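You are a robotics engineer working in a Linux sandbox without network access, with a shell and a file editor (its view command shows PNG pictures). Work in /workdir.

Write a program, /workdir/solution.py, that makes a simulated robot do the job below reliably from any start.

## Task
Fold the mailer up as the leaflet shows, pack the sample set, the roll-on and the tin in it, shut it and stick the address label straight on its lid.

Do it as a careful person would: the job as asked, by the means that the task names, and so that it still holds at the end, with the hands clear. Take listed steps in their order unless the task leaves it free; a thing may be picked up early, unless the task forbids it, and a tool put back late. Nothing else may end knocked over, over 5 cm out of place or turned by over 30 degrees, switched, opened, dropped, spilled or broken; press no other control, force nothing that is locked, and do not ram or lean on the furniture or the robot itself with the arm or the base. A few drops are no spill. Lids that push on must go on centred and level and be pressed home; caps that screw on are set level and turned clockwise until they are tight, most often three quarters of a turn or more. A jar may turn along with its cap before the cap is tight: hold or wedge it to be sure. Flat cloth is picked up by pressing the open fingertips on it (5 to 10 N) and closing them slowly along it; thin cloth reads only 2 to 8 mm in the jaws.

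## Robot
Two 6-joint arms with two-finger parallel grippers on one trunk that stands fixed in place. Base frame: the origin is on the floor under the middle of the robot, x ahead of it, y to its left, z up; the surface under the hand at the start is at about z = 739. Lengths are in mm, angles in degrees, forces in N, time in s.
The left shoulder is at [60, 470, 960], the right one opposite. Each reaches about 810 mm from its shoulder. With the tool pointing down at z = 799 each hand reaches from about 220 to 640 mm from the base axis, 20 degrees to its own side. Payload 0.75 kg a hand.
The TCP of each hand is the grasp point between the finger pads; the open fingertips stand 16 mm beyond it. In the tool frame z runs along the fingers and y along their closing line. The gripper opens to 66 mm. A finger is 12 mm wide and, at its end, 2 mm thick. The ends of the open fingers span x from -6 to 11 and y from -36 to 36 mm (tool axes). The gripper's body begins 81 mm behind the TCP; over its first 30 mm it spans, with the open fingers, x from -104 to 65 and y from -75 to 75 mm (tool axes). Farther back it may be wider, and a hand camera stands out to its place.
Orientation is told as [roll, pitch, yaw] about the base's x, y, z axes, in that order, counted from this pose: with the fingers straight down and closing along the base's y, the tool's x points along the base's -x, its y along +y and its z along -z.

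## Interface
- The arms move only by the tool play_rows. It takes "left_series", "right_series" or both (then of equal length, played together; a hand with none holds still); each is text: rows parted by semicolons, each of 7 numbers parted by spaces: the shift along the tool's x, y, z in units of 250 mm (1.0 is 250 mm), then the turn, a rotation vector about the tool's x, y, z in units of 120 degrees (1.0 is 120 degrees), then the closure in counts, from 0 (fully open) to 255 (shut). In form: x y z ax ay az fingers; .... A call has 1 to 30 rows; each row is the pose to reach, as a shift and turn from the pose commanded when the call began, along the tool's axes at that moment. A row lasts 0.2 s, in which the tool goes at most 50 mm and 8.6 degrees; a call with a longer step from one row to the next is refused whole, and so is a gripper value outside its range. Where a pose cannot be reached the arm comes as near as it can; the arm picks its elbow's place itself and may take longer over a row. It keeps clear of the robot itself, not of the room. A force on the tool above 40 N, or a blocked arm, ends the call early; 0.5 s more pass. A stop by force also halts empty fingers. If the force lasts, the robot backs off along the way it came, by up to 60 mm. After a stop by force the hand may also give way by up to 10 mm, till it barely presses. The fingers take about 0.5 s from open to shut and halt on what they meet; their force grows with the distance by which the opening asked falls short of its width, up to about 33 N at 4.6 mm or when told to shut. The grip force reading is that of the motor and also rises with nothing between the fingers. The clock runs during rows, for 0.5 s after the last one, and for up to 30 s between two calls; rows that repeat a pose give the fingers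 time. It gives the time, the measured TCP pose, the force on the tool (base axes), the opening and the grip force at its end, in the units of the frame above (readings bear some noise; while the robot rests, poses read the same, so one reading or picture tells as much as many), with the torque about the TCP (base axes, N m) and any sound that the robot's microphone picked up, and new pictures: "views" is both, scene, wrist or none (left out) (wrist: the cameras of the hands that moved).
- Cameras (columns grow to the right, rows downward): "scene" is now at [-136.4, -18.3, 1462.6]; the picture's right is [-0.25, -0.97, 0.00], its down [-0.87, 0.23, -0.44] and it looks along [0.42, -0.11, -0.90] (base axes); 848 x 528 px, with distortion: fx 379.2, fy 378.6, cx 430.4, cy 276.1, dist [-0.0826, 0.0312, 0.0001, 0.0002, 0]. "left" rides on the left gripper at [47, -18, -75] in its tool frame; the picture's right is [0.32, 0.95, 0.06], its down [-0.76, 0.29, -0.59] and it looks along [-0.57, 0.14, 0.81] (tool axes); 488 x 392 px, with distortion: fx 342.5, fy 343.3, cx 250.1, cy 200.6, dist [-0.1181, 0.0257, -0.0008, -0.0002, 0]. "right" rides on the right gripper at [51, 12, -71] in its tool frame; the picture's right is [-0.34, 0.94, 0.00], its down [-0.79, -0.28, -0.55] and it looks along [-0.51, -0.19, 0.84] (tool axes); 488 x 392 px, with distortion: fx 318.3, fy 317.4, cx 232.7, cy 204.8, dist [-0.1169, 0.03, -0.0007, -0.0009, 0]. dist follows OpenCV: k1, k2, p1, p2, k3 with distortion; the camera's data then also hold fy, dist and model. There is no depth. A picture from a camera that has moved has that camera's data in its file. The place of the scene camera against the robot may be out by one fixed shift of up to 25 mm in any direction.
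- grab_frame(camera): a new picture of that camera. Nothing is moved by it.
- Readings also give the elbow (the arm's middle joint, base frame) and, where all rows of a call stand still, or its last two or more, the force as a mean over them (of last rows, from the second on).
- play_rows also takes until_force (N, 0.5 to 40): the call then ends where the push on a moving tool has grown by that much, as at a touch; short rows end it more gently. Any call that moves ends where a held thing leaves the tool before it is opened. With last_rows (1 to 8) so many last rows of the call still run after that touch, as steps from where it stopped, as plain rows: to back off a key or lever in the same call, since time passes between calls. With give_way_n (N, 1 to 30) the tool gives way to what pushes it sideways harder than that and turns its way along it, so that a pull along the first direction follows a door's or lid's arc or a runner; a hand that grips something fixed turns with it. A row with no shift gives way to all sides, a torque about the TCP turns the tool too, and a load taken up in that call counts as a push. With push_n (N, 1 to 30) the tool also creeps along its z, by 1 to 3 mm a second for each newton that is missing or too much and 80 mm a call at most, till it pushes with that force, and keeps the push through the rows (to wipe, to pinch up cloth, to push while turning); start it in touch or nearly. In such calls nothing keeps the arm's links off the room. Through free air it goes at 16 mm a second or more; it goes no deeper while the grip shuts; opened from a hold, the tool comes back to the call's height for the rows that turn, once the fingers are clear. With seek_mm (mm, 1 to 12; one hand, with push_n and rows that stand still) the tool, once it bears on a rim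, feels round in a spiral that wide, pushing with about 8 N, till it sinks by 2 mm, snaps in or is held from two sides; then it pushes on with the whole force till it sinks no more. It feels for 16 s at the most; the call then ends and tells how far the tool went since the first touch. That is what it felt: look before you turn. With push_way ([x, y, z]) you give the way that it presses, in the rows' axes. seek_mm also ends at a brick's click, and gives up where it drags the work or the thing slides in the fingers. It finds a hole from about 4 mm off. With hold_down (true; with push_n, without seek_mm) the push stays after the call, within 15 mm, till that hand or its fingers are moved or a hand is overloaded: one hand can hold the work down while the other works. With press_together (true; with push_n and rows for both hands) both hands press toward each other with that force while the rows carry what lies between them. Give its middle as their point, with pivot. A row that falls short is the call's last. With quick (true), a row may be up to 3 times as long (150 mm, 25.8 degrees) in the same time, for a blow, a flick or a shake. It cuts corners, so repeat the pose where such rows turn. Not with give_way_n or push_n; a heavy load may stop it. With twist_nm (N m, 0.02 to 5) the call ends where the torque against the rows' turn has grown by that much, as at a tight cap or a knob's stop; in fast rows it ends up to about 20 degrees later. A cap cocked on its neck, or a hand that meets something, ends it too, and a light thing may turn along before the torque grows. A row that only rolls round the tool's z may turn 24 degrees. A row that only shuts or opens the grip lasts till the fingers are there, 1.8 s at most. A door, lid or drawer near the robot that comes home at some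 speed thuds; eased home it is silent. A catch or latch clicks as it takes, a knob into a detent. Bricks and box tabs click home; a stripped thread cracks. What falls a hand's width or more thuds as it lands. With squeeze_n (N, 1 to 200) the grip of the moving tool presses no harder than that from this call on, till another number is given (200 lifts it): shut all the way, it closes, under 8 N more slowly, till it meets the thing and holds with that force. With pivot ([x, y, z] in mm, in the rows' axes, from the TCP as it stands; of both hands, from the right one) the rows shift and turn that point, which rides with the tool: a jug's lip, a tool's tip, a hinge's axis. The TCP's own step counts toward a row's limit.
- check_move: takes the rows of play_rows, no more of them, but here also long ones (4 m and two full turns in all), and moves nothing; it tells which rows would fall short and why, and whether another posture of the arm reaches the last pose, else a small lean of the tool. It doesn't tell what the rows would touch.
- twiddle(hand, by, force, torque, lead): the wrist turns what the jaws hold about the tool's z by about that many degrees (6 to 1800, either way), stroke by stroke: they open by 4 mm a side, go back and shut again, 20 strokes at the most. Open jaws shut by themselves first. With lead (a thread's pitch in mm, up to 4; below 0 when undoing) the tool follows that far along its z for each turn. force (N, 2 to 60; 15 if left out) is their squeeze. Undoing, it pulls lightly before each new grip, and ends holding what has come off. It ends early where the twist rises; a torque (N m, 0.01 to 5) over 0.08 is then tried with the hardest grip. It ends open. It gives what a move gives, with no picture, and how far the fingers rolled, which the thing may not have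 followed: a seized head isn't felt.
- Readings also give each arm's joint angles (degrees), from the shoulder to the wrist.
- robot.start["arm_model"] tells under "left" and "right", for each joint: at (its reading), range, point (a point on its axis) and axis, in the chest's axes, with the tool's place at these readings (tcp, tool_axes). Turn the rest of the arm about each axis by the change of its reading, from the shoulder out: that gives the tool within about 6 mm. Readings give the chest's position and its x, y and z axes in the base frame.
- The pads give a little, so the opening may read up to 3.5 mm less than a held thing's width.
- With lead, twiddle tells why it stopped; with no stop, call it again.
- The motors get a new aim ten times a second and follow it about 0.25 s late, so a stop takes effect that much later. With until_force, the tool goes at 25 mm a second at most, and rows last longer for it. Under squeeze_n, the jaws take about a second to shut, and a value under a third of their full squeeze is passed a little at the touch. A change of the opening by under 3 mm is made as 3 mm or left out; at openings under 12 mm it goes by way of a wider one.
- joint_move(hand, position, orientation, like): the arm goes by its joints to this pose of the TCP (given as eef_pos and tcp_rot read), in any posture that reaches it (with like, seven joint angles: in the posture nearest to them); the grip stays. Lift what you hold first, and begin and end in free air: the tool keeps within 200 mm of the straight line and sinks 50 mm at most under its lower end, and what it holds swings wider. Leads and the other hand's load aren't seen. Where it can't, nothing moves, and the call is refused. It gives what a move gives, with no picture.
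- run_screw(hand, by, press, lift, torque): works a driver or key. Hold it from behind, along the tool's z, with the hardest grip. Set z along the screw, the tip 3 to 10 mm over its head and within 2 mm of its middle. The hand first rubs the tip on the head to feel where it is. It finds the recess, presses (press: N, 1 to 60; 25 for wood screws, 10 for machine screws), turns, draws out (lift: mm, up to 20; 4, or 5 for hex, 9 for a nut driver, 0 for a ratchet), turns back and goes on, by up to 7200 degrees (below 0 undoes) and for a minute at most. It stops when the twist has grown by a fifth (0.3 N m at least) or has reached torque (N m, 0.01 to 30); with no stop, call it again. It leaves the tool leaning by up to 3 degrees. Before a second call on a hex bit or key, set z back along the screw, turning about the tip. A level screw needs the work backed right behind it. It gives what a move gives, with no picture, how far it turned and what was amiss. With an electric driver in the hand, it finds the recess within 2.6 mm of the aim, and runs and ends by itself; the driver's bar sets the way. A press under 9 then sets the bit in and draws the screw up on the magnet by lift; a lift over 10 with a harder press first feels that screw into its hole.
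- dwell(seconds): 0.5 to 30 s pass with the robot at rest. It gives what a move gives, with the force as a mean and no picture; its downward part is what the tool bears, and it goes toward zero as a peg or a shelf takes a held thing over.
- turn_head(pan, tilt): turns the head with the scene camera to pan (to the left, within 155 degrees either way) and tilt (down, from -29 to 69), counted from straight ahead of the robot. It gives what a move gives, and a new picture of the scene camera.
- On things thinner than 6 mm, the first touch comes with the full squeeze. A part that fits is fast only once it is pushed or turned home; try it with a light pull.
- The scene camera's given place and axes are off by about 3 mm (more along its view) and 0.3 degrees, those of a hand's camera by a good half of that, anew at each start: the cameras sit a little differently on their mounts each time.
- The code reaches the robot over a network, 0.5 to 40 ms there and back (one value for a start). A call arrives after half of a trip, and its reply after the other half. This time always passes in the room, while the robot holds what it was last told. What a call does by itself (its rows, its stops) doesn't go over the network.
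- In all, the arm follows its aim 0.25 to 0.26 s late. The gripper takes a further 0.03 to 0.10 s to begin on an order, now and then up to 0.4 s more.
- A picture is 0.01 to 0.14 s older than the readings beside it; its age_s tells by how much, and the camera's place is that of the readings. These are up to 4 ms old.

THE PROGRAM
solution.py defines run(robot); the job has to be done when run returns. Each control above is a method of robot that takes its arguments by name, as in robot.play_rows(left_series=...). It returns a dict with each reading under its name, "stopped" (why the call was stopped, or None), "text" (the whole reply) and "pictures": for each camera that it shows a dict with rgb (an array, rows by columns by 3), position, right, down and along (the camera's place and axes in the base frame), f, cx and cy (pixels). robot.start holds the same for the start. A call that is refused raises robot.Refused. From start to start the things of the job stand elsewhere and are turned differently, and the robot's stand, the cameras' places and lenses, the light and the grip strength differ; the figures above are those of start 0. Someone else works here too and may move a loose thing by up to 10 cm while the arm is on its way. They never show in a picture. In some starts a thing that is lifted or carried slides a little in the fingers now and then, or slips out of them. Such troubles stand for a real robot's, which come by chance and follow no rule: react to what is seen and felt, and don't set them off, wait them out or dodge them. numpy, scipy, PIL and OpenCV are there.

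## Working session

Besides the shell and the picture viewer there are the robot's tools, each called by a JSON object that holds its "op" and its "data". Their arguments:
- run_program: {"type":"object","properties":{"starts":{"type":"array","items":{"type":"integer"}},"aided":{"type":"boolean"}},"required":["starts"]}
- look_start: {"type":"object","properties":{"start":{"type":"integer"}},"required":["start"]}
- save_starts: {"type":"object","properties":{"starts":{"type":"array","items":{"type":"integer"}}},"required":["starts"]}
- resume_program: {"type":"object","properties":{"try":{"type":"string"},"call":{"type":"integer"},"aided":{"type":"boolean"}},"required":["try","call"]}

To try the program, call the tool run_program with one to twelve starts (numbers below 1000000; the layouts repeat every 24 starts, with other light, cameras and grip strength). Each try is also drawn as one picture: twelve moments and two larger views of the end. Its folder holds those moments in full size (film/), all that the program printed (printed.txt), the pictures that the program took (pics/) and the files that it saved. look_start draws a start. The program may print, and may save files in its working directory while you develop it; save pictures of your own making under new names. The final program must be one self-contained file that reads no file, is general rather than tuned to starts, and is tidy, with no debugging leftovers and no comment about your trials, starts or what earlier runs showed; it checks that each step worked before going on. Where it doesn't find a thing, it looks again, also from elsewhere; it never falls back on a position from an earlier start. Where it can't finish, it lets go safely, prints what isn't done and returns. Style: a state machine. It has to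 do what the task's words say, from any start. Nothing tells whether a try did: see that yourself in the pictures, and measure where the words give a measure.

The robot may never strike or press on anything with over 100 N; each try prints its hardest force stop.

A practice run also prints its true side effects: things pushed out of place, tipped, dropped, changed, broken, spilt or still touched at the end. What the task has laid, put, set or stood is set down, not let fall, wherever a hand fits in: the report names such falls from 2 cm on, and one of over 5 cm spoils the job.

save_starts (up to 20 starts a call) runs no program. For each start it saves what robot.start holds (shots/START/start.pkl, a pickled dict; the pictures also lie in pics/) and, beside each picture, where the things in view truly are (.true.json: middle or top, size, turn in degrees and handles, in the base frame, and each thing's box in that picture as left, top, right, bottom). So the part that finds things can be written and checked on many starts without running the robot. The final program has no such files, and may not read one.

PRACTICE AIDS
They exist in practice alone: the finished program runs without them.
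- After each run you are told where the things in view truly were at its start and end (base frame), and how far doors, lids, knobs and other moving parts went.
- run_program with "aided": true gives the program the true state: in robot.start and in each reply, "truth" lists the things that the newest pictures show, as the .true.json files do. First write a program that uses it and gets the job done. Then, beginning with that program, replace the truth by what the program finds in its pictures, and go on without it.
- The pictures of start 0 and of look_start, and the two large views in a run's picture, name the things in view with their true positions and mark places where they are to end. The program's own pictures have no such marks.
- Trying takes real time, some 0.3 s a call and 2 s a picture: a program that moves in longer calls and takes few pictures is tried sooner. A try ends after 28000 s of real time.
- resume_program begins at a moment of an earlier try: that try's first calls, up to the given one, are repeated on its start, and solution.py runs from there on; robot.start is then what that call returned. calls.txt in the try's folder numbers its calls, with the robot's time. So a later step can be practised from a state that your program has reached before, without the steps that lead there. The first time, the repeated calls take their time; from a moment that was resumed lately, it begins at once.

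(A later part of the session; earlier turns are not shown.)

```bash
cd /workdir/dev/src; head -c 29000 60_hands.py
```

```text
# ---------------------------------------------------------------- handwork on the mailer

CREASE_STIFFNESS = 0.024
SETTING_TIME = 8
FULL_SQUEEZE = 200
RIDING_LEAN = 69
HOLDING_FORCE = {Hold.BACK_WALL: 11, Hold.FRONT_WALL: 18}


def spring_force(name, fold, rest, radius):
    """About how hard a panel pushes back, at this distance from its crease."""
    return CREASE_STIFFNESS * PANELS[name].width * np.clip(fold - rest, 0, 8 + 0.4 * fold) / radius


def set_after(fold):
    """About where a crease comes to rest after it has been held at this fold."""
    return 0.68 * (fold - 19)


def on_face(mailer, name, point, axes, gap=0.0):
    """The shut fingertips against the outer face of a panel, at a point of the blank. The axes are in the mailer's frame."""
    frame, axes = mailer.frame(name), mailer.place[:3, :3] @ axes
    bulge = np.abs(frame[:3, 2] @ axes) @ (6, 2, 0)
    return fingertip_at(apply(frame, (*point, -bulge - gap)), axes)


def astride(way, frame, gap):
    """Keeps the leading fingertip of this way where it is, and opens the jaws till the other is behind a panel."""
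    axes, tip = way.pose[:3, :3], apply(way.pose, (0, 0, FINGERTIP))
    slope = axes[:, 1] @ frame[:3, 2]
    opening = np.clip((apply(inverse(frame), tip)[2] + gap) / abs(slope), 0, FULL_OPENING)
    return fingertip_at(tip, axes, opening, np.sign(slope)).pushing(way.push)


def pinching(mailer, name, point, spin, opening=0.0, skew=0.0):
    """The fingers on both faces of a panel, pointing at its crease, with their ends on a point of the blank."""
    axes = turn("z", skew) @ attitude(spin, 90, heading(PANELS[name].outward))
    return fingertip_at((*point, CARD / 2), axes, opening).carried(mailer.frame(name))


class Hands:
    """Comings, goings and holds of the hands. Ways are drawn up in the mailer's frame."""

    def __init__(self, rig, eyes):
        self.rig = rig
        self.arms = rig.arms
        self.eyes = eyes

    @property
    def mailer(self):
        return self.eyes.mailer

    def tip(self, point, axes, opening=0.0, finger=0):
        return fingertip_at(point, axes, opening, finger).carried(self.mailer.place)

    def clearance(self, way, *but):
        """How far (mm) the hand stays from the things round it."""
        gaps = []
        for name, (frame, low, high) in self.eyes.obstacles().items():
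            points = apply(inverse(frame) @ way.pose, hand_points(way.opening))
            gaps.append(99 if name in but else np.linalg.norm(points - np.clip(points, low, high), axis=1).min())
        return min(gaps)

    def reaching(self, side, point, spin):
        """Tool axes for a fingertip at this point of the table: leant toward the shoulder as far as the reach asks."""
        back = self.arms[side].shoulder - point[:2]
        return attitude(spin, np.interp(np.linalg.norm(back), (540, 690), (0, 50)), heading(back))

    def station(self, side, way):
        """The same attitude at the hand's waiting place, where it has room to turn."""
        return Way(pose((350, np.clip(self.mailer.place[1, 3], -60, 60) + SIDES[side] * 280, 230), way.pose[:3, :3]), way.opening)

    def round_lid(self, side, way):
        """Out to the side from a way, from where the station can be reached without meeting the upright lid."""
        s, (_, y, z) = SIDES[side], way.pose[:3, 3]
        return way.shifted((0, s * max(0, 270 - s * (y - np.clip(self.mailer.place[1, 3], -60, 60))), max(0, 130 - z)))

    def prepare(self, side, *ways):
        if self.arms[side].hold:
            self.release(side)
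        self.rig.swing(side, [self.station(side, ways[0]), *ways])

    def approach(self, side, plan, *loose):
        """Takes the hand to the first way of a plan (lists of ways), looks from there and draws the plan up afresh."""
        ways = sum(plan(), [])
        self.prepare(side, *ways)
        self.rig.move(side, ways[0])
        self.eyes.observe(side, *loose)
        check(gap(plan()[0][0].pose, ways[0].pose)[0] < 50, "the mailer is no longer as it was")
        return plan()

    def leave(self, side, *ways, looking_at=None):
        """Follows these ways, looks how the folds that are named (with the angles hoped for) stand, and goes to the station."""
        arm, station = self.arms[side], self.station(side, ways[-1])
        self.rig.move(side, *ways)
        if looking_at:
            self.eyes.expect(looking_at)
            self.eyes.observe(side, *looking_at)
        if arm.room(arm.q, [arm.aim, station]) > 0:
            self.rig.move(side, station)
        else:
            self.rig.swing(side, [station])

    def release(self, side):
        """Unloads a hand, opens it unless it only presses, and takes it away."""
        arm = self.arms[side]
        hold, arm.hold = arm.hold, None
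        way = Way(arm.pose, arm.aim.opening)
        if gap(way.pose, self.station(side, way).pose)[0] < 30:
            return
        free = way if hold == Hold.PRESS else way.opened(max(way.opening, arm.opening + 16))
        self.rig.move(side, way, free, squeeze_n=FULL_SQUEEZE)
        clear = np.clip(200 - way.pose[2, 3], 0, 110)
        away = free.raised(clear) if way.pose[2, 2] < -0.85 else free.withdrawn(0.8 * clear)
        self.leave(side, away, self.round_lid(side, away))

    def hold_down(self, side, point, axes, force, opening=0.0):
        def plan():
            return [[self.tip(point, axes, opening).raised(height) for height in (110, 0)]]

        self.touch_down({side: self.approach(side, plan)[0][-1]}, force)
        self.arms[side].hold = Hold.PRESS

    def hold_wall_top(self, side):
        s = SIDES[side]
        if not self.arms[side].hold:
            self.hold_down(side, (-30, s * 89.5, 78), attitude(-s * 90, 35, s * 90), 16, 30)

    def touch_down(self, ways, force, height=110):
        """Sets the fingertips down and presses from where they have come to rest."""
        self.rig.move_both({side: [*map(way.raised, (height, 12, 4, 1.5)), way.raised(1.5).pushing((0, 0, -5))] for side, way in ways.items()})
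        self.rig.move_both({side: [Way(self.arms[side].pose, way.opening).pushing((0, 0, -force))] for side, way in ways.items()})

    def drag(self, sides, start, goal, force=6):
        """Slides what these hands press on or grip from one place on the table to another."""
        paths = {}
        for side in sides:
            ways = [self.arms[side].aim.carried(blend(start, goal, t) @ inverse(start)) for t in np.linspace(0, 1, 7)]
            paths[side] = [b.pushing((0, 0, -force) + 2.5 * unit(b.pose[:3, 3] - a.pose[:3, 3])) for a, b in zip(ways, ways[1:])]
        self.rig.move_both(paths, speed=50)


class Folding(Hands):
    """The motions that fold the mailer."""

    def slide_blank(self, goal):
        """Slides the blank over the table with a fingertip of each hand."""
        holds = {}
        for side, s in SIDES.items():
            on_wall, on_ear = apply(self.mailer.place, [(30, s * 150, CARD), (100, s * 125, CARD)])
            point = on_wall if on_wall[0] > 290 else on_ear
            holds[side] = fingertip_at(point, self.reaching(side, point, heading(self.mailer.place[:3, 0])))
            self.prepare(side, holds[side], holds[side].carried(goal @ inverse(self.mailer.place)))
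        self.touch_down(holds, 6)
        self.drag(SIDES, self.mailer.place, goal)
        self.eyes.mailer = self.mailer.moved(goal)
        self.rig.move_both({side: [arm.aim.raised(5), arm.aim.raised(100), self.station(side, arm.aim)] for side, arm in self.arms.items()})
        self.eyes.observe()

    def slide_held(self, side, goal):
        """Slides the mailer with the hand that holds it."""
        self.drag([side], self.mailer.place, goal)
        self.bear_down(side)
        self.eyes.mailer = self.mailer.moved(goal)
        self.eyes.observe()

    def flap_finger(self, name, along, spin, rake=0.0):
        """Gives the ways of the outer open finger at a flap's free edge: by fold, distance beyond the edge and lean."""
        panel = PANELS[name]
        finger = int(np.sign(attitude(spin)[:, 1] @ panel.outward))

        def way(fold, beyond, lean=12, opening=FULL_OPENING):
            point = apply(panel.swing(fold), (*panel.point(along, panel.length + beyond), 0))
            return self.tip(point, attitude(spin, lean, heading(panel.outward)) @ turn("y", -rake), opening, finger)

        return way

    def crank_back_ear(self, far=50):
        """Lifts the flat left back ear off the table by friction on its free edge, so that it keeps a slight fold."""
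        name = "left back ear"
        finger, arm = self.flap_finger(name, 76, 0), self.arms["left"]

        def inward(fold):
            return unit(finger(fold, 0).pose[:3, 3] - finger(fold, 1).pose[:3, 3])

        self.approach("left", lambda: [[finger(0, 8).raised(110), finger(0, 8)]])
        self.rig.move("left", *map(finger(0, 8).raised, (60, 10, 3)), finger(0, 8).raised(1).pushing((0, 0, -4)))
        table = 1 + arm.lag[2]
        against = finger(0, -4).raised(table)
        self.rig.move("left", finger(0, 8).raised(table), against, against, against.pushing(3 * inward(0)), speed=15)
        shift = arm.pose[:3, 3] - finger(0, 0).pose[:3, 3]
        self.rig.move("left", *(finger(fold, 0).shifted(shift).pushing(10 * inward(fold)) for fold in (0, 0, *steps(0, far, 9))), speed=100)
        self.rig.move("left", finger(far, 12), finger(25, 14), speed=100)
        self.leave("left", arm.aim.raised(80), looking_at={name: 18})

    def lift_back_wall(self, far=80):
        """Slips a finger under the cranked left back ear, pinches the ear and lifts the back wall by it."""
        wall, ear = "back wall", "left back ear"
        finger = self.flap_finger(ear, 102, 0, 8)

        def grip(fold, bend, lifting):
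            mailer = self.mailer.folded({wall: fold, ear: bend})
            force = lifting * spring_force(wall, fold, 0, 90) * mailer.frame(wall)[:3, 2]
            return pinching(mailer, ear, (106, 122), 0, 0, -22).pushing(force)

        def plan():
            rest = self.mailer.folds[wall] * (self.mailer.folds[wall] > 4)
            swing = self.mailer.place @ PANELS[wall].swing(rest) @ inverse(self.mailer.place)
            under = [finger(fold, beyond, 40).carried(swing) for fold, beyond in ((8, 14), (5, 6), (5, -7), (17, -14), (32, -22), (48, -28))]
            return ([under[0].raised(90), *under], [grip(fold, 51 - (fold - rest) / 3, True) for fold in steps(rest, far, 6)],
                    [grip(fold, 28, False) for fold in steps(far - 6, far - 38, 10)])

        under, lift, lower = self.approach("left", plan)
        self.rig.move("left", *under[:2])
        self.rig.move("left", *under[1:], lift[0].opened(8), lift[0], speed=50)
        self.rig.move("left", *lift, speed=80)
        self.rig.wait(SETTING_TIME)
        self.rig.move("left", *lower, lower[-1].opened(20), speed=80)
        self.leave("left", lower[-1].opened(20).withdrawn(70), looking_at={wall: set_after(far), ear: 27})

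    def lift_front_wall(self, far=58):
        """Rocks the blank by its back wall, so that a finger gets under the front wall, and bends that wall up."""
        name, axes = "front wall", attitude(90, 18, 90)
        finger = self.flap_finger(name, 25, 90, 20)

        def rocking(degrees):
            point = apply(PANELS["back wall"].swing(self.mailer.folds["back wall"] - degrees), (118, 50, CARD + 2))
            return self.tip(point, axes, FULL_OPENING, -1)

        def under(fold, force):
            return finger(fold, -11, 18).pushing(force * self.mailer.place[:3, :3] @ (cos(fold / 2), 0, sin(fold / 2)))

        self.approach("right", lambda: [[finger(19, 11, 18).raised(100), finger(19, 11, 18)]])
        self.approach("left", lambda: [[rocking(0).shifted((-40, 60, 70)), rocking(0)]], "back wall")
        self.rig.move("right", finger(19, 11, 18))
        self.rig.move("left", rocking(-20), rocking(0), rocking(13), speed=60)
        self.rig.move("right", under(11, 0), speed=40)
        self.rig.move("left", rocking(0), rocking(-10), speed=25)
        floor = self.tip((28, 50, CARD + 2), axes)
        self.rig.move_both({"left": [floor.raised(40), floor.raised(12), floor, floor.pushing((0, 0, -10)), floor.pushing((0, 0, -20))],
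                            "right": [*(under(11, force) for force in (0, 0, 1.5, 3)), *(under(fold, 3.5) for fold in steps(11, far, 6))]}, 80)
        self.arms["left"].hold = Hold.PRESS
        self.rig.wait(SETTING_TIME / 2)
        self.leave("right", under(30, 0), finger(17, 9, 18), finger(17, 9, 18).raised(90), looking_at={name: set_after(far)})

    def fold_front_wall(self, far):
        name = "front wall"
        finger = self.flap_finger(name, 25, 90, 20)

        def over(fold, rest):
            beyond, lean = (np.interp(fold, (rest - 6, rest + 25, rest + 60, 160), values) for values in ((-1, -6, -12, -12), (13, 15, 20, 35)))
            force = spring_force(name, fold, 0, 71 + beyond) * self.mailer.folded({name: max(fold, 60)}).frame(name)[:3, 2]
            return finger(fold, beyond, lean, np.interp(fold, (60, 110), (66, 30))).pushing(force)

        def plan():
            rest = self.mailer.folds[name]
            start = finger(rest - 8, 8, 13)
            return [start.raised(110), start], [over(fold, rest) for fold in steps(rest - 8, far, 6)]

        down, ways = self.approach("right", plan)
        self.rig.move("right", *down)
        self.rig.move("right", *ways, speed=80)
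        self.rig.wait(SETTING_TIME)
        back = [finger(fold, -12, 25, 30) for fold in steps(far, 75, 10)]
        self.leave("right", *back, back[-1].raised(70), looking_at={name: set_after(far - 5), "right front ear": -11, "left front ear": -11})

    def behind_back_wall(self, fold, gap=0.0):
        """The left hand's jaws round the back wall's edge, with the rear finger on the wall."""
        axes = turn("x", np.interp(fold, (28, 70), (25, 0))) @ turn("z", np.interp(fold, (28, 90), (-11, -15))) @ attitude(0, 90, 90)
        along, depth, opening = (np.interp(fold, (45, 85), values) for values in ((116, 121), (12, 25), (50, 14)))
        return fingertip_at((along, 95 - depth, -gap), axes, opening, 1).carried(self.mailer.folded({"back wall": fold}).frame("back wall"))

    def hold_back_wall(self, upright=92):
        """Raises the back wall with a finger of the left hand behind it, and shuts the jaws on it."""
        def plan():
            rest = self.mailer.folds["back wall"]
            start, folds = self.behind_back_wall(rest, 6), steps(rest, upright, 6)
            return [start.withdrawn(90), start], [way.pushing(-spring_force("back wall", fold, rest, 57) * way.pose[:3, 1])
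                                                  for fold, way in zip(folds, map(self.behind_back_wall, folds))]

        near, lift = self.approach("left", plan, "back wall")
        shut = Way(lift[-1].pose @ pose((0, (lift[-1].opening - CARD) / 2, 0)), 0, lift[-1].push)
        self.rig.move("left", *near)
        self.rig.move("left", *lift, shut, shut, speed=80)
        self.arms["left"].hold = Hold.BACK_WALL
        self.bear_down("left")
        self.eyes.expect({"back wall": 90, "left back ear": 4})

    def release(self, side):
        """A back wall that no side wall holds up yet is lowered till it rests."""
        if self.arms[side].hold != Hold.BACK_WALL or self.mailer.folds["right outer wall"] > 80:
            super().release(side)
            return
        rest = self.behind_back_wall(set_after(90), 8)
        self.arms[side].hold = None
        self.rig.move(side, *map(self.behind_back_wall, steps(90, set_after(90), 6)), rest, speed=80)
        self.leave(side, rest.withdrawn(90), looking_at={"back wall": set_after(90)})

    def hold_front_wall(self):
        def grip(fold, opening):
            return pinching(self.mailer.folded({"front wall": fold}), "front wall", (-104, -50), -90, opening, 22)

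        def plan():
            near = grip(self.mailer.folds["front wall"], 26)
            return [near.withdrawn(90), near], [grip(89, 12), grip(89, 0), grip(89, 0)]

        near, shut = self.approach("right", plan)
        self.rig.move("right", *near, *shut)
        self.arms["right"].hold = Hold.FRONT_WALL
        self.bear_down("right")

    def bear_down(self, side):
        """Presses the mailer on the table by the wall that this hand grips."""
        arm = self.arms[side]
        if arm.opening < CARD / 4:
            arm.hold = None
            raise Trouble(f"the {side} hand has no hold of the wall")
        self.rig.move(side, Way(arm.pose).pushing((0, 0, -HOLDING_FORCE[arm.hold])))

    def roll_in(self, side, name, along, far):
        """One finger folds a back ear or a wing in while the other comes to back the upright panel that it hangs on."""
        s = SIDES[side]

        def way(fold, gap=0.0):
            mailer, radius = self.mailer.folded({name: fold}), np.interp(fold, (20, 60, 120), (44, 40, 32))
            spin, lean, toward = (np.interp(fold, (0, 90), values) for values in ((-66, -84), (54, 63), (62, 84)))
            force = spring_force(name, fold, self.mailer.folds[name], radius) * mailer.frame(name)[:3, 2] * (gap == 0)
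            wall = mailer.frame(PANELS[name].parent)
            force -= min(0, force @ wall[:3, 2]) * wall[:3, 2]
            leading = on_face(mailer, name, PANELS[name].point(along, radius), attitude(s * spin, lean, s * toward), gap)
            return astride(leading.pushing(force), wall, np.interp(fold, (30, 80, 110, 135), (0, 9, 9, 0)) + gap)

        def plan():
            rest = self.mailer.folds[name]
            return [way(rest, 10).withdrawn(60), way(rest, 10)], [way(fold) for fold in steps(rest, far, 7)]

        near, over = self.approach(side, plan, name)
        self.rig.move(side, *near)
        self.rig.move(side, *over, speed=80)
        self.rig.wait(SETTING_TIME)
        self.leave(side, way(120, 4), way(100, 4), way(90, 10), way(90, 10).withdrawn(80), looking_at={name: set_after(far - 4)})

    def roll_back_ear(self, side, far):
        self.roll_in(side, side + " back ear", 104, far)

    def roll_wing(self, side, far):
        self.roll_in(side, side + " lid wing", 198, far)

    def twist(self, side, name, point, spin, skew, far, lead=0.0):
        """Takes a flap by its faces, turns it well over, and lets go where it will come to rest.

        The lead (degrees) takes the front wall inward against the push of its bent ear."""
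        def grip(fold, opening=0.0, lead=0.0):
            rest, wall = self.mailer.folds[name], self.mailer.folds["front wall"]
            mailer = self.mailer.folded({name: fold, "front wall": np.interp(fold, (rest, rest + 30), (wall, min(wall, 88))) + lead})
            return pinching(mailer, name, point, spin, opening, skew)

        def plan():
            rest = self.mailer.folds[name]
            return ([grip(rest, 32).withdrawn(75), grip(rest, 32)],
                    [grip(fold, 0, np.interp(fold, (far - 55, far), (0, lead))) for fold in steps(rest, far, 6.5)])

        near, over = self.approach(side, plan, name)
        self.rig.move(side, *near, over[0], *over)
        self.rig.wait(SETTING_TIME)
        rest = min(far - 35, 90)
        back, free = [grip(fold, 0, lead) for fold in steps(far, rest, 6.5)], grip(rest - 6, 28, lead)
        self.leave(side, *back, free, free.withdrawn(80), looking_at={name: set_after(far - 4)})

    def twist_front_ear(self, side, far):
        wall_is_free = self.arms["right"].hold != Hold.FRONT_WALL
        self.twist(side, side + " front ear", (-107, SIDES[side] * 133), 0, SIDES[side] * 104, far, 10 * wall_is_free)

    def twist_wing(self, side, far):
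        self.twist(side, side + " lid wing", (203, SIDES[side] * 131), 0, SIDES[side] * -60, far)

    def twist_tuck(self, far):
        self.twist("right", "tuck flap", (284, -66), 90, -70, far)

    def side_finger(self, side, finger, v, z, lean, opening):
        """A fingertip (the inner one +1, the outer one -1) at a side wall, the jaws closing across the wall.

        The tool is never quite upright, which would take the forearm's roll to its limit."""
        s, short = SIDES[side], max(0, self.arms[side].offsets[3] + 0.5)
        rake = np.interp(v, (100, 200), (0, 6)) + np.interp(lean, (0, 25), (-11 - 0.8 * short, 0))
        return self.tip((-35, s * v, z), attitude(180, max(lean, short / 2), s * 90) @ turn("y", rake), opening, s * finger)

    def raise_side(self, side, tilt):
        """The other hand tilts the mailer, so that a finger gets under this side wall and bends it up and over."""
        holder, outer, top = self.arms[OTHER[side]], side + " outer wall", side + " wall top"

        def finger(v, z, lean=35):
            return self.side_finger(side, -1, v, z, lean, FULL_OPENING)

        def under(fold, gap=0.0):
            """From 90 degrees on, the outer wall stands and the rest bends over its top."""
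            v, z = 71 * vec(cos(min(fold, 90)), sin(min(fold, 90))) + 58 * vec(cos(fold), sin(fold)) + (98.3, 1.5)
            return finger(v + (1.5 + gap) * sin(fold), z - (1.5 + gap) * cos(fold))

        self.approach(side, lambda: [[finger(260, 120, 25), finger(260, 8, 25), under(90), under(185)]])
        level, edge = holder.aim, self.mailer.place @ spot(0, -SIDES[side] * 99)
        self.rig.move(side, finger(260, 8, 25))
        self.rig.move(holder.side, level.carried(edge @ pose(axes=turn("x", SIDES[side] * tilt)) @ inverse(edge)).pushing((0, 0, -2)), speed=10)
        self.rig.move(side, finger(241, 5, 27), finger(234, 12, 28), finger(228, 28, 30), speed=50)
        self.rig.move(holder.side, level, speed=10)
        self.rig.move(side, *map(under, steps(22, 185, 12)), speed=90)
        self.rig.wait(SETTING_TIME)
        self.rig.move(side, *map(under, steps(175, 130, 15)), finger(125, 122), finger(170, 105), finger(215, 125))
        self.eyes.expect({outer: set_after(90), top: 35, side + " inner wall": 15})
        self.eyes.observe(side, outer, top, outer)

    def riding(self, side, lean, share=1.0):
        """The inner finger's pad on the inner edge of a side wall's top, with a share of the force that creases it."""
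        depth, slack, inward = (np.interp(lean, (0, RIDING_LEAN), values) for values in ((20, 7), (0, 3.5), (0, 9)))
        way = self.side_finger(side, 1, 90.5 - depth * sin(lean), 74 - depth * cos(lean), lean, (9.3 + slack + depth * sin(lean)) / cos(lean))
        return way.pushing(share * self.mailer.place[:3, :3] @ (0, -SIDES[side] * inward, -np.interp(lean, (0, 50), (8, 21))))

    def roll_side(self, side, goal):
        """Rolls a raised side wall up over the ears, creases its top and rolls on; half way, the mailer is slid to the goal."""
        arm, riding = self.arms[side], partial(self.riding, side)
        up = [self.side_finger(side, 1, *key) for key in ((225, 140, 42, 0), (225, 36, 42, 0), (180, 40, 42, 0), (163, 62, 50, 15),
                                                          (135, 83, 60, 35), (100, 92, 68, 55), (86, 86, RIDING_LEAN, 58))]
        if arm.room(arm.q, [arm.aim, *up, riding(0)]) < 1:
            self.prepare(side, *up, riding(0))
        self.rig.move(side, *up[:2])
        self.rig.move(side, *up[1:], *(riding(RIDING_LEAN, share) for share in steps(0, 1, 0.125)), speed=70)
        self.rig.wait(SETTING_TIME)
        self.rig.move(side, *map(riding, steps(RIDING_LEAN, 35, 9)), riding(35, 0.4), speed=70)
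        if gap(self.mailer.place, goal)[0] > 20:
            self.drag(SIDES, self.mailer.place, goal)
            self.bear_down(OTHER[side])
            self.eyes.mailer = self.mailer.moved(goal)
        self.rig.move(side, *map(riding, steps(35, 0, 9)), speed=70)
        self.eyes.expect({f"{side} {name}": 90 for name in ("outer wall", "wall top", "front ear", "back ear")} | {side + " inner wall": 65})
        self.eyes.observe()

    def latch_side(self, side):
        """Squeezes the inner wall's foot out to its slots and works the wall down till the tabs click in."""
        arm, clicks = self.arms[side], self.rig.clicks

        def clamp(z, opening):
            return self.side_finger(side, -1, 99.8, z, 0, opening)

        self.rig.move(side, clamp(60, 22), clamp(40, 30), clamp(12, 38), speed=50)
        self.rig.move(side, clamp(13, 20), clamp(15, 9), clamp(16, 9).opened(0), speed=15)
        self.rig.wait(SETTING_TIME / 2)
        self.rig.move(side, clamp(15, 11).opened(16), clamp(35, 11).opened(16), speed=40)
        for squeeze in (15, 10, 7):
            if self.rig.clicks == clicks:
                self.rig.move(side, clamp(35, 11).opened(16), clamp(35, 9).opened(0), squeeze_n=squeeze)
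                for force in (20, 28):
                    self.rig.move(side, Way(arm.pose).pushing((0, 0, -force)), speed=40)
                self.rig.move(side, Way(arm.pose), Way(arm.pose, 16), squeeze_n=FULL_SQUEEZE)

    def seat_side(self, side):
        """Presses a side wall's top down till the tabs are fully home, and lets go of the wall."""
        lift = [self.side_finger(side, 1, *key) for key in ((86, 80, 0, 20), (86, 84, 35, 35), (86, 82, RIDING_LEAN, 58))]
        self.rig.move(side, *lift, *(self.riding(side, RIDING_LEAN, share) for share in steps(0, 1, 0.125)), speed=70)
        self.rig.wait(SETTING_TIME / 2)
        self.eyes.expect({side + " wall top": 86, side + " inner wall": 94})
        away = [self.side_finger(side, 1, *key) for key in ((95, 105, 50, 58), (110, 140, 25, 58))]
        self.leave(side, lift[-1], *away, looking_at={side + " outer wall": 90})

    def lid_axes(self, fold):
        return turn("y", np.interp(fold, (0, 55), (0, -20))) @ attitude(90, 40, -90)

    def on_lid(self, fold):
        way = on_face(self.mailer.folded({"lid": fold}), "lid", (208, -35), self.lid_axes(fold))
        return Way(way.pose @ pose((0, FULL_OPENING / 2, 0)), FULL_OPENING)

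    def tuck_in(self):
        """With one finger on the tuck flap and one behind the lid, leads the flap in behind the front wall."""
        def fork(lid, tuck, gap=0.0):
            mailer = self.mailer.folded({"lid": lid, "tuck flap": tuck})
            leading = on_face(mailer, "tuck flap", (284, -35), self.lid_axes(lid), gap)
            return astride(leading, mailer.frame("lid"), np.interp(tuck, (70, 100), (8, 1)) + gap)

        def plan():
            lid, tuck = self.mailer.folds["lid"], self.mailer.folds["tuck flap"]
            keys = np.array([(lid, tuck), (np.clip(lid, 25, 46), max(tuck, 80)), (45, 104), (51, 121), (61, 121), (67, 108)])
            above = fork(lid, tuck, 10)
            return ([above.withdrawn(60).shifted((0, -80, 0)), above.withdrawn(50), above],
                    [fork(*(a + (b - a) * t)) for a, b in zip(keys, keys[1:]) for t in (1 / 3, 2 / 3, 1)], [self.on_lid(92)])

        near, lead, _ = self.approach("right", plan, "tuck flap")
        self.rig.move("right", *near)
        self.rig.move("right", *lead, self.on_lid(69), self.on_lid(72), speed=60)

    def press_lid(self):
        if gap(self.arms["right"].pose, self.on_lid(72).pose)[0] > 30:
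            self.approach("right", lambda: [[self.on_lid(72).raised(60), self.on_lid(92)]])
        level = 181 - self.mailer.folds["back wall"]
        self.rig.move("right", *map(self.on_lid, steps(72, level, 5)), self.on_lid(level).pushing((0, 0, -6)), speed=60)
        self.rig.wait(SETTING_TIME)
        self.eyes.expect({"left lid wing": 90, "right lid wing": 90})
        self.leave("right", self.on_lid(level).raised(80), looking_at={"lid": 91, "tuck flap": 89})
```

```bash
cd /workdir/dev/src; tail -c +29001 60_hands.py; cat 80_job.py
```

```text
# ---------------------------------------------------------------- the job

State = Enum("State", "MEASURE SURVEY LAY_OUT START_BACK_WALL MOVE_UP START_FRONT_WALL FOLD_FRONT_WALL "
                      "FOLD_RIGHT_EARS ROLL_RIGHT_SIDE FOLD_LEFT_EARS ROLL_LEFT_SIDE PACK CLEAR_WALLS FOLD_LID_FLAPS SHUT "
                      "PEEL_LABEL STICK_LABEL SMOOTH_LABEL DONE GIVE_UP")
PARTS = {"folding the mailer": State.ROLL_LEFT_SIDE, "packing the goods": State.PACK, "shutting the lid": State.SHUT,
         "sticking the label on": State.SMOOTH_LABEL}
TRIES = 6
MOST_VISITS = 20
LEFT_SIDE_PLACE = spot(385, -10)
PACKING_PLACE = spot(379, -7)


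class Job:
    """The state machine. Each state's method does what is still missing of its step, checks it and names the next state."""

    def __init__(self, rig, eyes):
        self.rig, self.eyes = rig, eyes
        self.folding, self.carrying, self.labelling = (work(rig, eyes) for work in (Folding, Carrying, Labelling))
        self.state = State.MEASURE
        self.visits, self.failures, self.tab_clicks = Counter(), Counter(), Counter()

    def run(self):
        while self.state not in (State.DONE, State.GIVE_UP):
            reached = self.state
            self.step()
        if self.state == State.GIVE_UP:
            self.let_go(SIDES)
            print("Not done:", ", ".join(part for part, last in PARTS.items() if reached.value <= last.value))

    def step(self):
        state = self.state
        self.visits[state] += 1
        try:
            self.state = getattr(self, state.name.lower())()
        except Trouble as trouble:
            print(f"{state.name}: {trouble}")
            self.failures[state] += 1
            self.let_go(side for side, arm in self.rig.arms.items() if not arm.hold)
        if self.failures[state] >= TRIES or self.visits[self.state] >= MOST_VISITS:
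            self.state = State.GIVE_UP

    def let_go(self, sides):
        for side in sides:
            try:
                self.folding.release(side)
            except Trouble as trouble:
                print(f"letting go: {trouble}")

    def fold(self, name):
        return self.eyes.mailer.folds[name]

    def check_fold(self, name, least, most=180):
        check(least <= self.fold(name) <= most, f"the {name} stands at {self.fold(name):.0f} degrees")

    def check_shut(self):
        self.check_fold("lid", 87)
        check(self.eyes.mailer.tucked_in(), "the tuck flap is outside the front wall")

    def lies_at(self, place, distance=14, angle=5):
        return np.all(np.less(gap(self.eyes.mailer.place, place), (distance, angle)))

    def places(self):
        """Where the mailer is to lie while it is flat, while its walls are raised, and while its right side is rolled."""
        feeder = replace(LABEL, size=vec(142, 120), place=self.eyes.label.place @ spot(31, 0)).edges()[0]
        edge = self.eyes.table_edge[1, 3]
        flat = spot(min(305, -apply(inverse(self.eyes.leaflet), (322, -65, 0))[1]), min(-65, max(edge - 340, feeder[:, 1].max() + 160)))
        beside_feeder = (feeder[:, 1] + np.interp(feeder[:, 0], (385, 420), (375, 295))).max()
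        return flat, spot(395, min(40, edge - 175)), spot(398, max(40, beside_feeder))

    def slide(self, place):
        for _ in range(3):
            if not self.lies_at(place):
                self.folding.slide_blank(place)
        check(self.lies_at(place), "the blank has not followed the fingers")

    def measure(self):
        for side in SIDES:
            self.eyes.clear_view(side)
        self.eyes.find_blank()
        self.eyes.calibrate_arms()
        return State.SURVEY

    def survey(self):
        self.eyes.survey_table()
        return State.LAY_OUT

    def lay_out(self):
        """Parks the goods, one at a time, and slides the blank square in front of the robot."""
        self.eyes.observe()
        self.eyes.review_goods()
        flat, *later = self.places()
        blank = [panel.outline for panel in PANELS.values()]
        low_parts = [rectangle(225, 330) - (17, 0), rectangle(120, 500)]
        wanted = swept(blank + [rectangle(70, 400) + (95, 0)], flat, flat) + swept(low_parts, flat, *later, LEFT_SIDE_PLACE)
        square = self.lies_at(flat)
        moves = self.carrying.plan_parking(wanted if square else swept(blank, self.eyes.mailer.place, flat), wanted)
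        if moves:
            self.carrying.park(*moves[0])
        elif square:
            return State.START_BACK_WALL
        else:
            self.slide(flat)
        return State.LAY_OUT

    def start_back_wall(self):
        if self.fold("left back ear") < 9:
            self.folding.hold_down("right", (48, -20, CARD), attitude(-90), 26)
            self.folding.crank_back_ear()
            self.check_fold("left back ear", 9)
        self.folding.hold_down("right", (-10, -20, CARD), attitude(-90), 20)
        self.folding.lift_back_wall()
        self.check_fold("back wall", 30)
        return State.MOVE_UP

    def move_up(self):
        self.slide(self.places()[1])
        return State.START_FRONT_WALL

    def start_front_wall(self):
        self.folding.lift_front_wall()
        self.check_fold("front wall", 14)
        return State.FOLD_FRONT_WALL

    def fold_front_wall(self):
        self.folding.hold_down("left", (-5, 162, CARD), attitude(90, 18, 90), 20, FULL_OPENING)
        self.folding.fold_front_wall(152)
        self.check_fold("front wall", 78, 102)
        return State.FOLD_RIGHT_EARS

    def hold_back_wall(self):
        """Sees to it that the left hand holds the back wall upright, with room for the right hand beside the mailer."""
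        if self.rig.arms["left"].hold == Hold.BACK_WALL and self.fold("back wall") < 80:
            self.folding.release("left")
        if self.rig.arms["left"].hold != Hold.BACK_WALL:
            self.folding.hold_down("right", (-22, -55, CARD), attitude(-90), 20)
            self.folding.hold_back_wall()
            self.folding.release("right")
        self.eyes.find_label()
        self.eyes.observe()
        if not self.lies_at(self.places()[2], 8, 3):
            self.folding.slide_held("left", self.places()[2])
        self.check_fold("back wall", 80)

    def hold_front_wall(self):
        if self.rig.arms["right"].hold != Hold.FRONT_WALL:
            self.folding.hold_front_wall()

    def fold_ears(self, side):
        for end, motion in (("back", self.folding.roll_back_ear), ("front", self.folding.twist_front_ear)):
            if self.fold(f"{side} {end} ear") < 68:
                motion(side, 155)
                self.check_fold(f"{side} {end} ear", 68)

    def roll_side(self, side):
        outer = side + " outer wall"
        if self.failures[self.state]:
            self.eyes.observe(None, outer, side + " wall top", outer)
        if self.fold(outer) < 25:
            self.folding.raise_side(side, 6 + 2 * min(2, self.failures[self.state]))
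            self.check_fold(outer, 25)
        if self.fold(outer) < 82 or not self.tab_clicks[side]:
            clicks = self.rig.clicks
            try:
                self.folding.roll_side(side, LEFT_SIDE_PLACE)
                if self.rig.clicks == clicks:
                    self.folding.latch_side(side)
                self.folding.seat_side(side)
            finally:
                self.tab_clicks[side] += self.rig.clicks - clicks
        check(self.tab_clicks[side], f"the {side} tabs have not clicked in")
        self.check_fold(outer, 82)

    def fold_right_ears(self):
        self.hold_back_wall()
        self.fold_ears("right")
        if self.fold("front wall") < 82.5:
            self.folding.twist_front_ear("right", 135)
        return State.ROLL_RIGHT_SIDE

    def roll_right_side(self):
        self.hold_back_wall()
        self.roll_side("right")
        return State.FOLD_LEFT_EARS

    def fold_left_ears(self):
        self.hold_front_wall()
        self.fold_ears("left")
        return State.ROLL_LEFT_SIDE

    def roll_left_side(self):
        self.hold_front_wall()
        self.roll_side("left")
        return State.PACK

    def put_in_place(self, distance, angle):
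        """Slides the open mailer back within reach of both hands if it has strayed too far."""
        self.eyes.observe()
        if not self.lies_at(PACKING_PLACE, distance, angle):
            self.folding.release("left")
            self.hold_front_wall()
            self.folding.slide_held("right", PACKING_PLACE)

    def pack(self):
        """Packs one of the goods. If it can, the light roll-on goes last, so that the fingers do not nudge it later."""
        def effort(name):
            solid = self.eyes.goods[name]
            graspable = self.carrying.choose_grasp(name, solid, PACKING_RAKES, lambda *_: [])
            return not graspable, name == "roll-on", np.linalg.norm(solid.place[:2, 3] - self.rig.arms["left"].shoulder)

        self.put_in_place(18, 7)
        if self.rig.arms["right"].hold:
            self.folding.release("right")
            self.eyes.observe()
        self.eyes.review_goods()
        self.eyes.note_packed()
        if self.eyes.goods:
            self.carrying.pack(min(self.eyes.goods, key=effort))
        return State.PACK if self.eyes.goods else State.CLEAR_WALLS

    def clear_walls(self):
        name = max(self.eyes.packed, key=lambda name: overstep(self.eyes.packed[name]))
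        if overstep(self.eyes.packed[name]) < 0 or self.visits[self.state] > len(GOODS):
            return State.FOLD_LID_FLAPS
        self.carrying.draw_inward(name)
        return State.CLEAR_WALLS

    def fold_lid_flaps(self):
        self.put_in_place(14, 5)
        for side in SIDES:
            wing = side + " lid wing"
            if self.fold(wing) < 86:
                self.folding.hold_wall_top(OTHER[side])
                if self.fold(wing) < 55:
                    self.folding.twist_wing(side, 134)
                    self.check_fold(wing, 55)
                self.folding.roll_wing(side, 157 + 3 * min(2, self.failures[self.state]))
                self.check_fold(wing, 86)
        self.folding.hold_wall_top("left")
        self.folding.twist_tuck(100)
        self.check_fold("tuck flap", 40)
        return State.SHUT

    def shut(self):
        self.eyes.observe(None, "lid", "tuck flap", "lid")
        if self.fold("lid") < 66 or not self.eyes.mailer.tucked_in():
            self.folding.hold_wall_top("left")
            self.folding.tuck_in()
            self.folding.release("left")
        self.folding.press_lid()
        self.check_shut()
        return State.PEEL_LABEL

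    def peel_label(self):
        if self.rig.arms["right"].hold != Hold.LABEL:
            self.eyes.find_label()
            self.labelling.pinch()
        self.labelling.peel()
        return State.STICK_LABEL

    def stick_label(self):
        if self.rig.arms["right"].hold != Hold.LABEL:
            return State.SMOOTH_LABEL if self.labelling.laid else State.PEEL_LABEL
        self.labelling.stick()
        return State.SMOOTH_LABEL

    def smooth_label(self):
        place = self.labelling.smooth()
        self.check_shut()
        check(abs(heading(place[:3, 0])) < 6, "the label is not straight")
        return State.DONE


def run(robot):
    rig = Rig(robot)
    Job(rig, Eyes(rig)).run()
```

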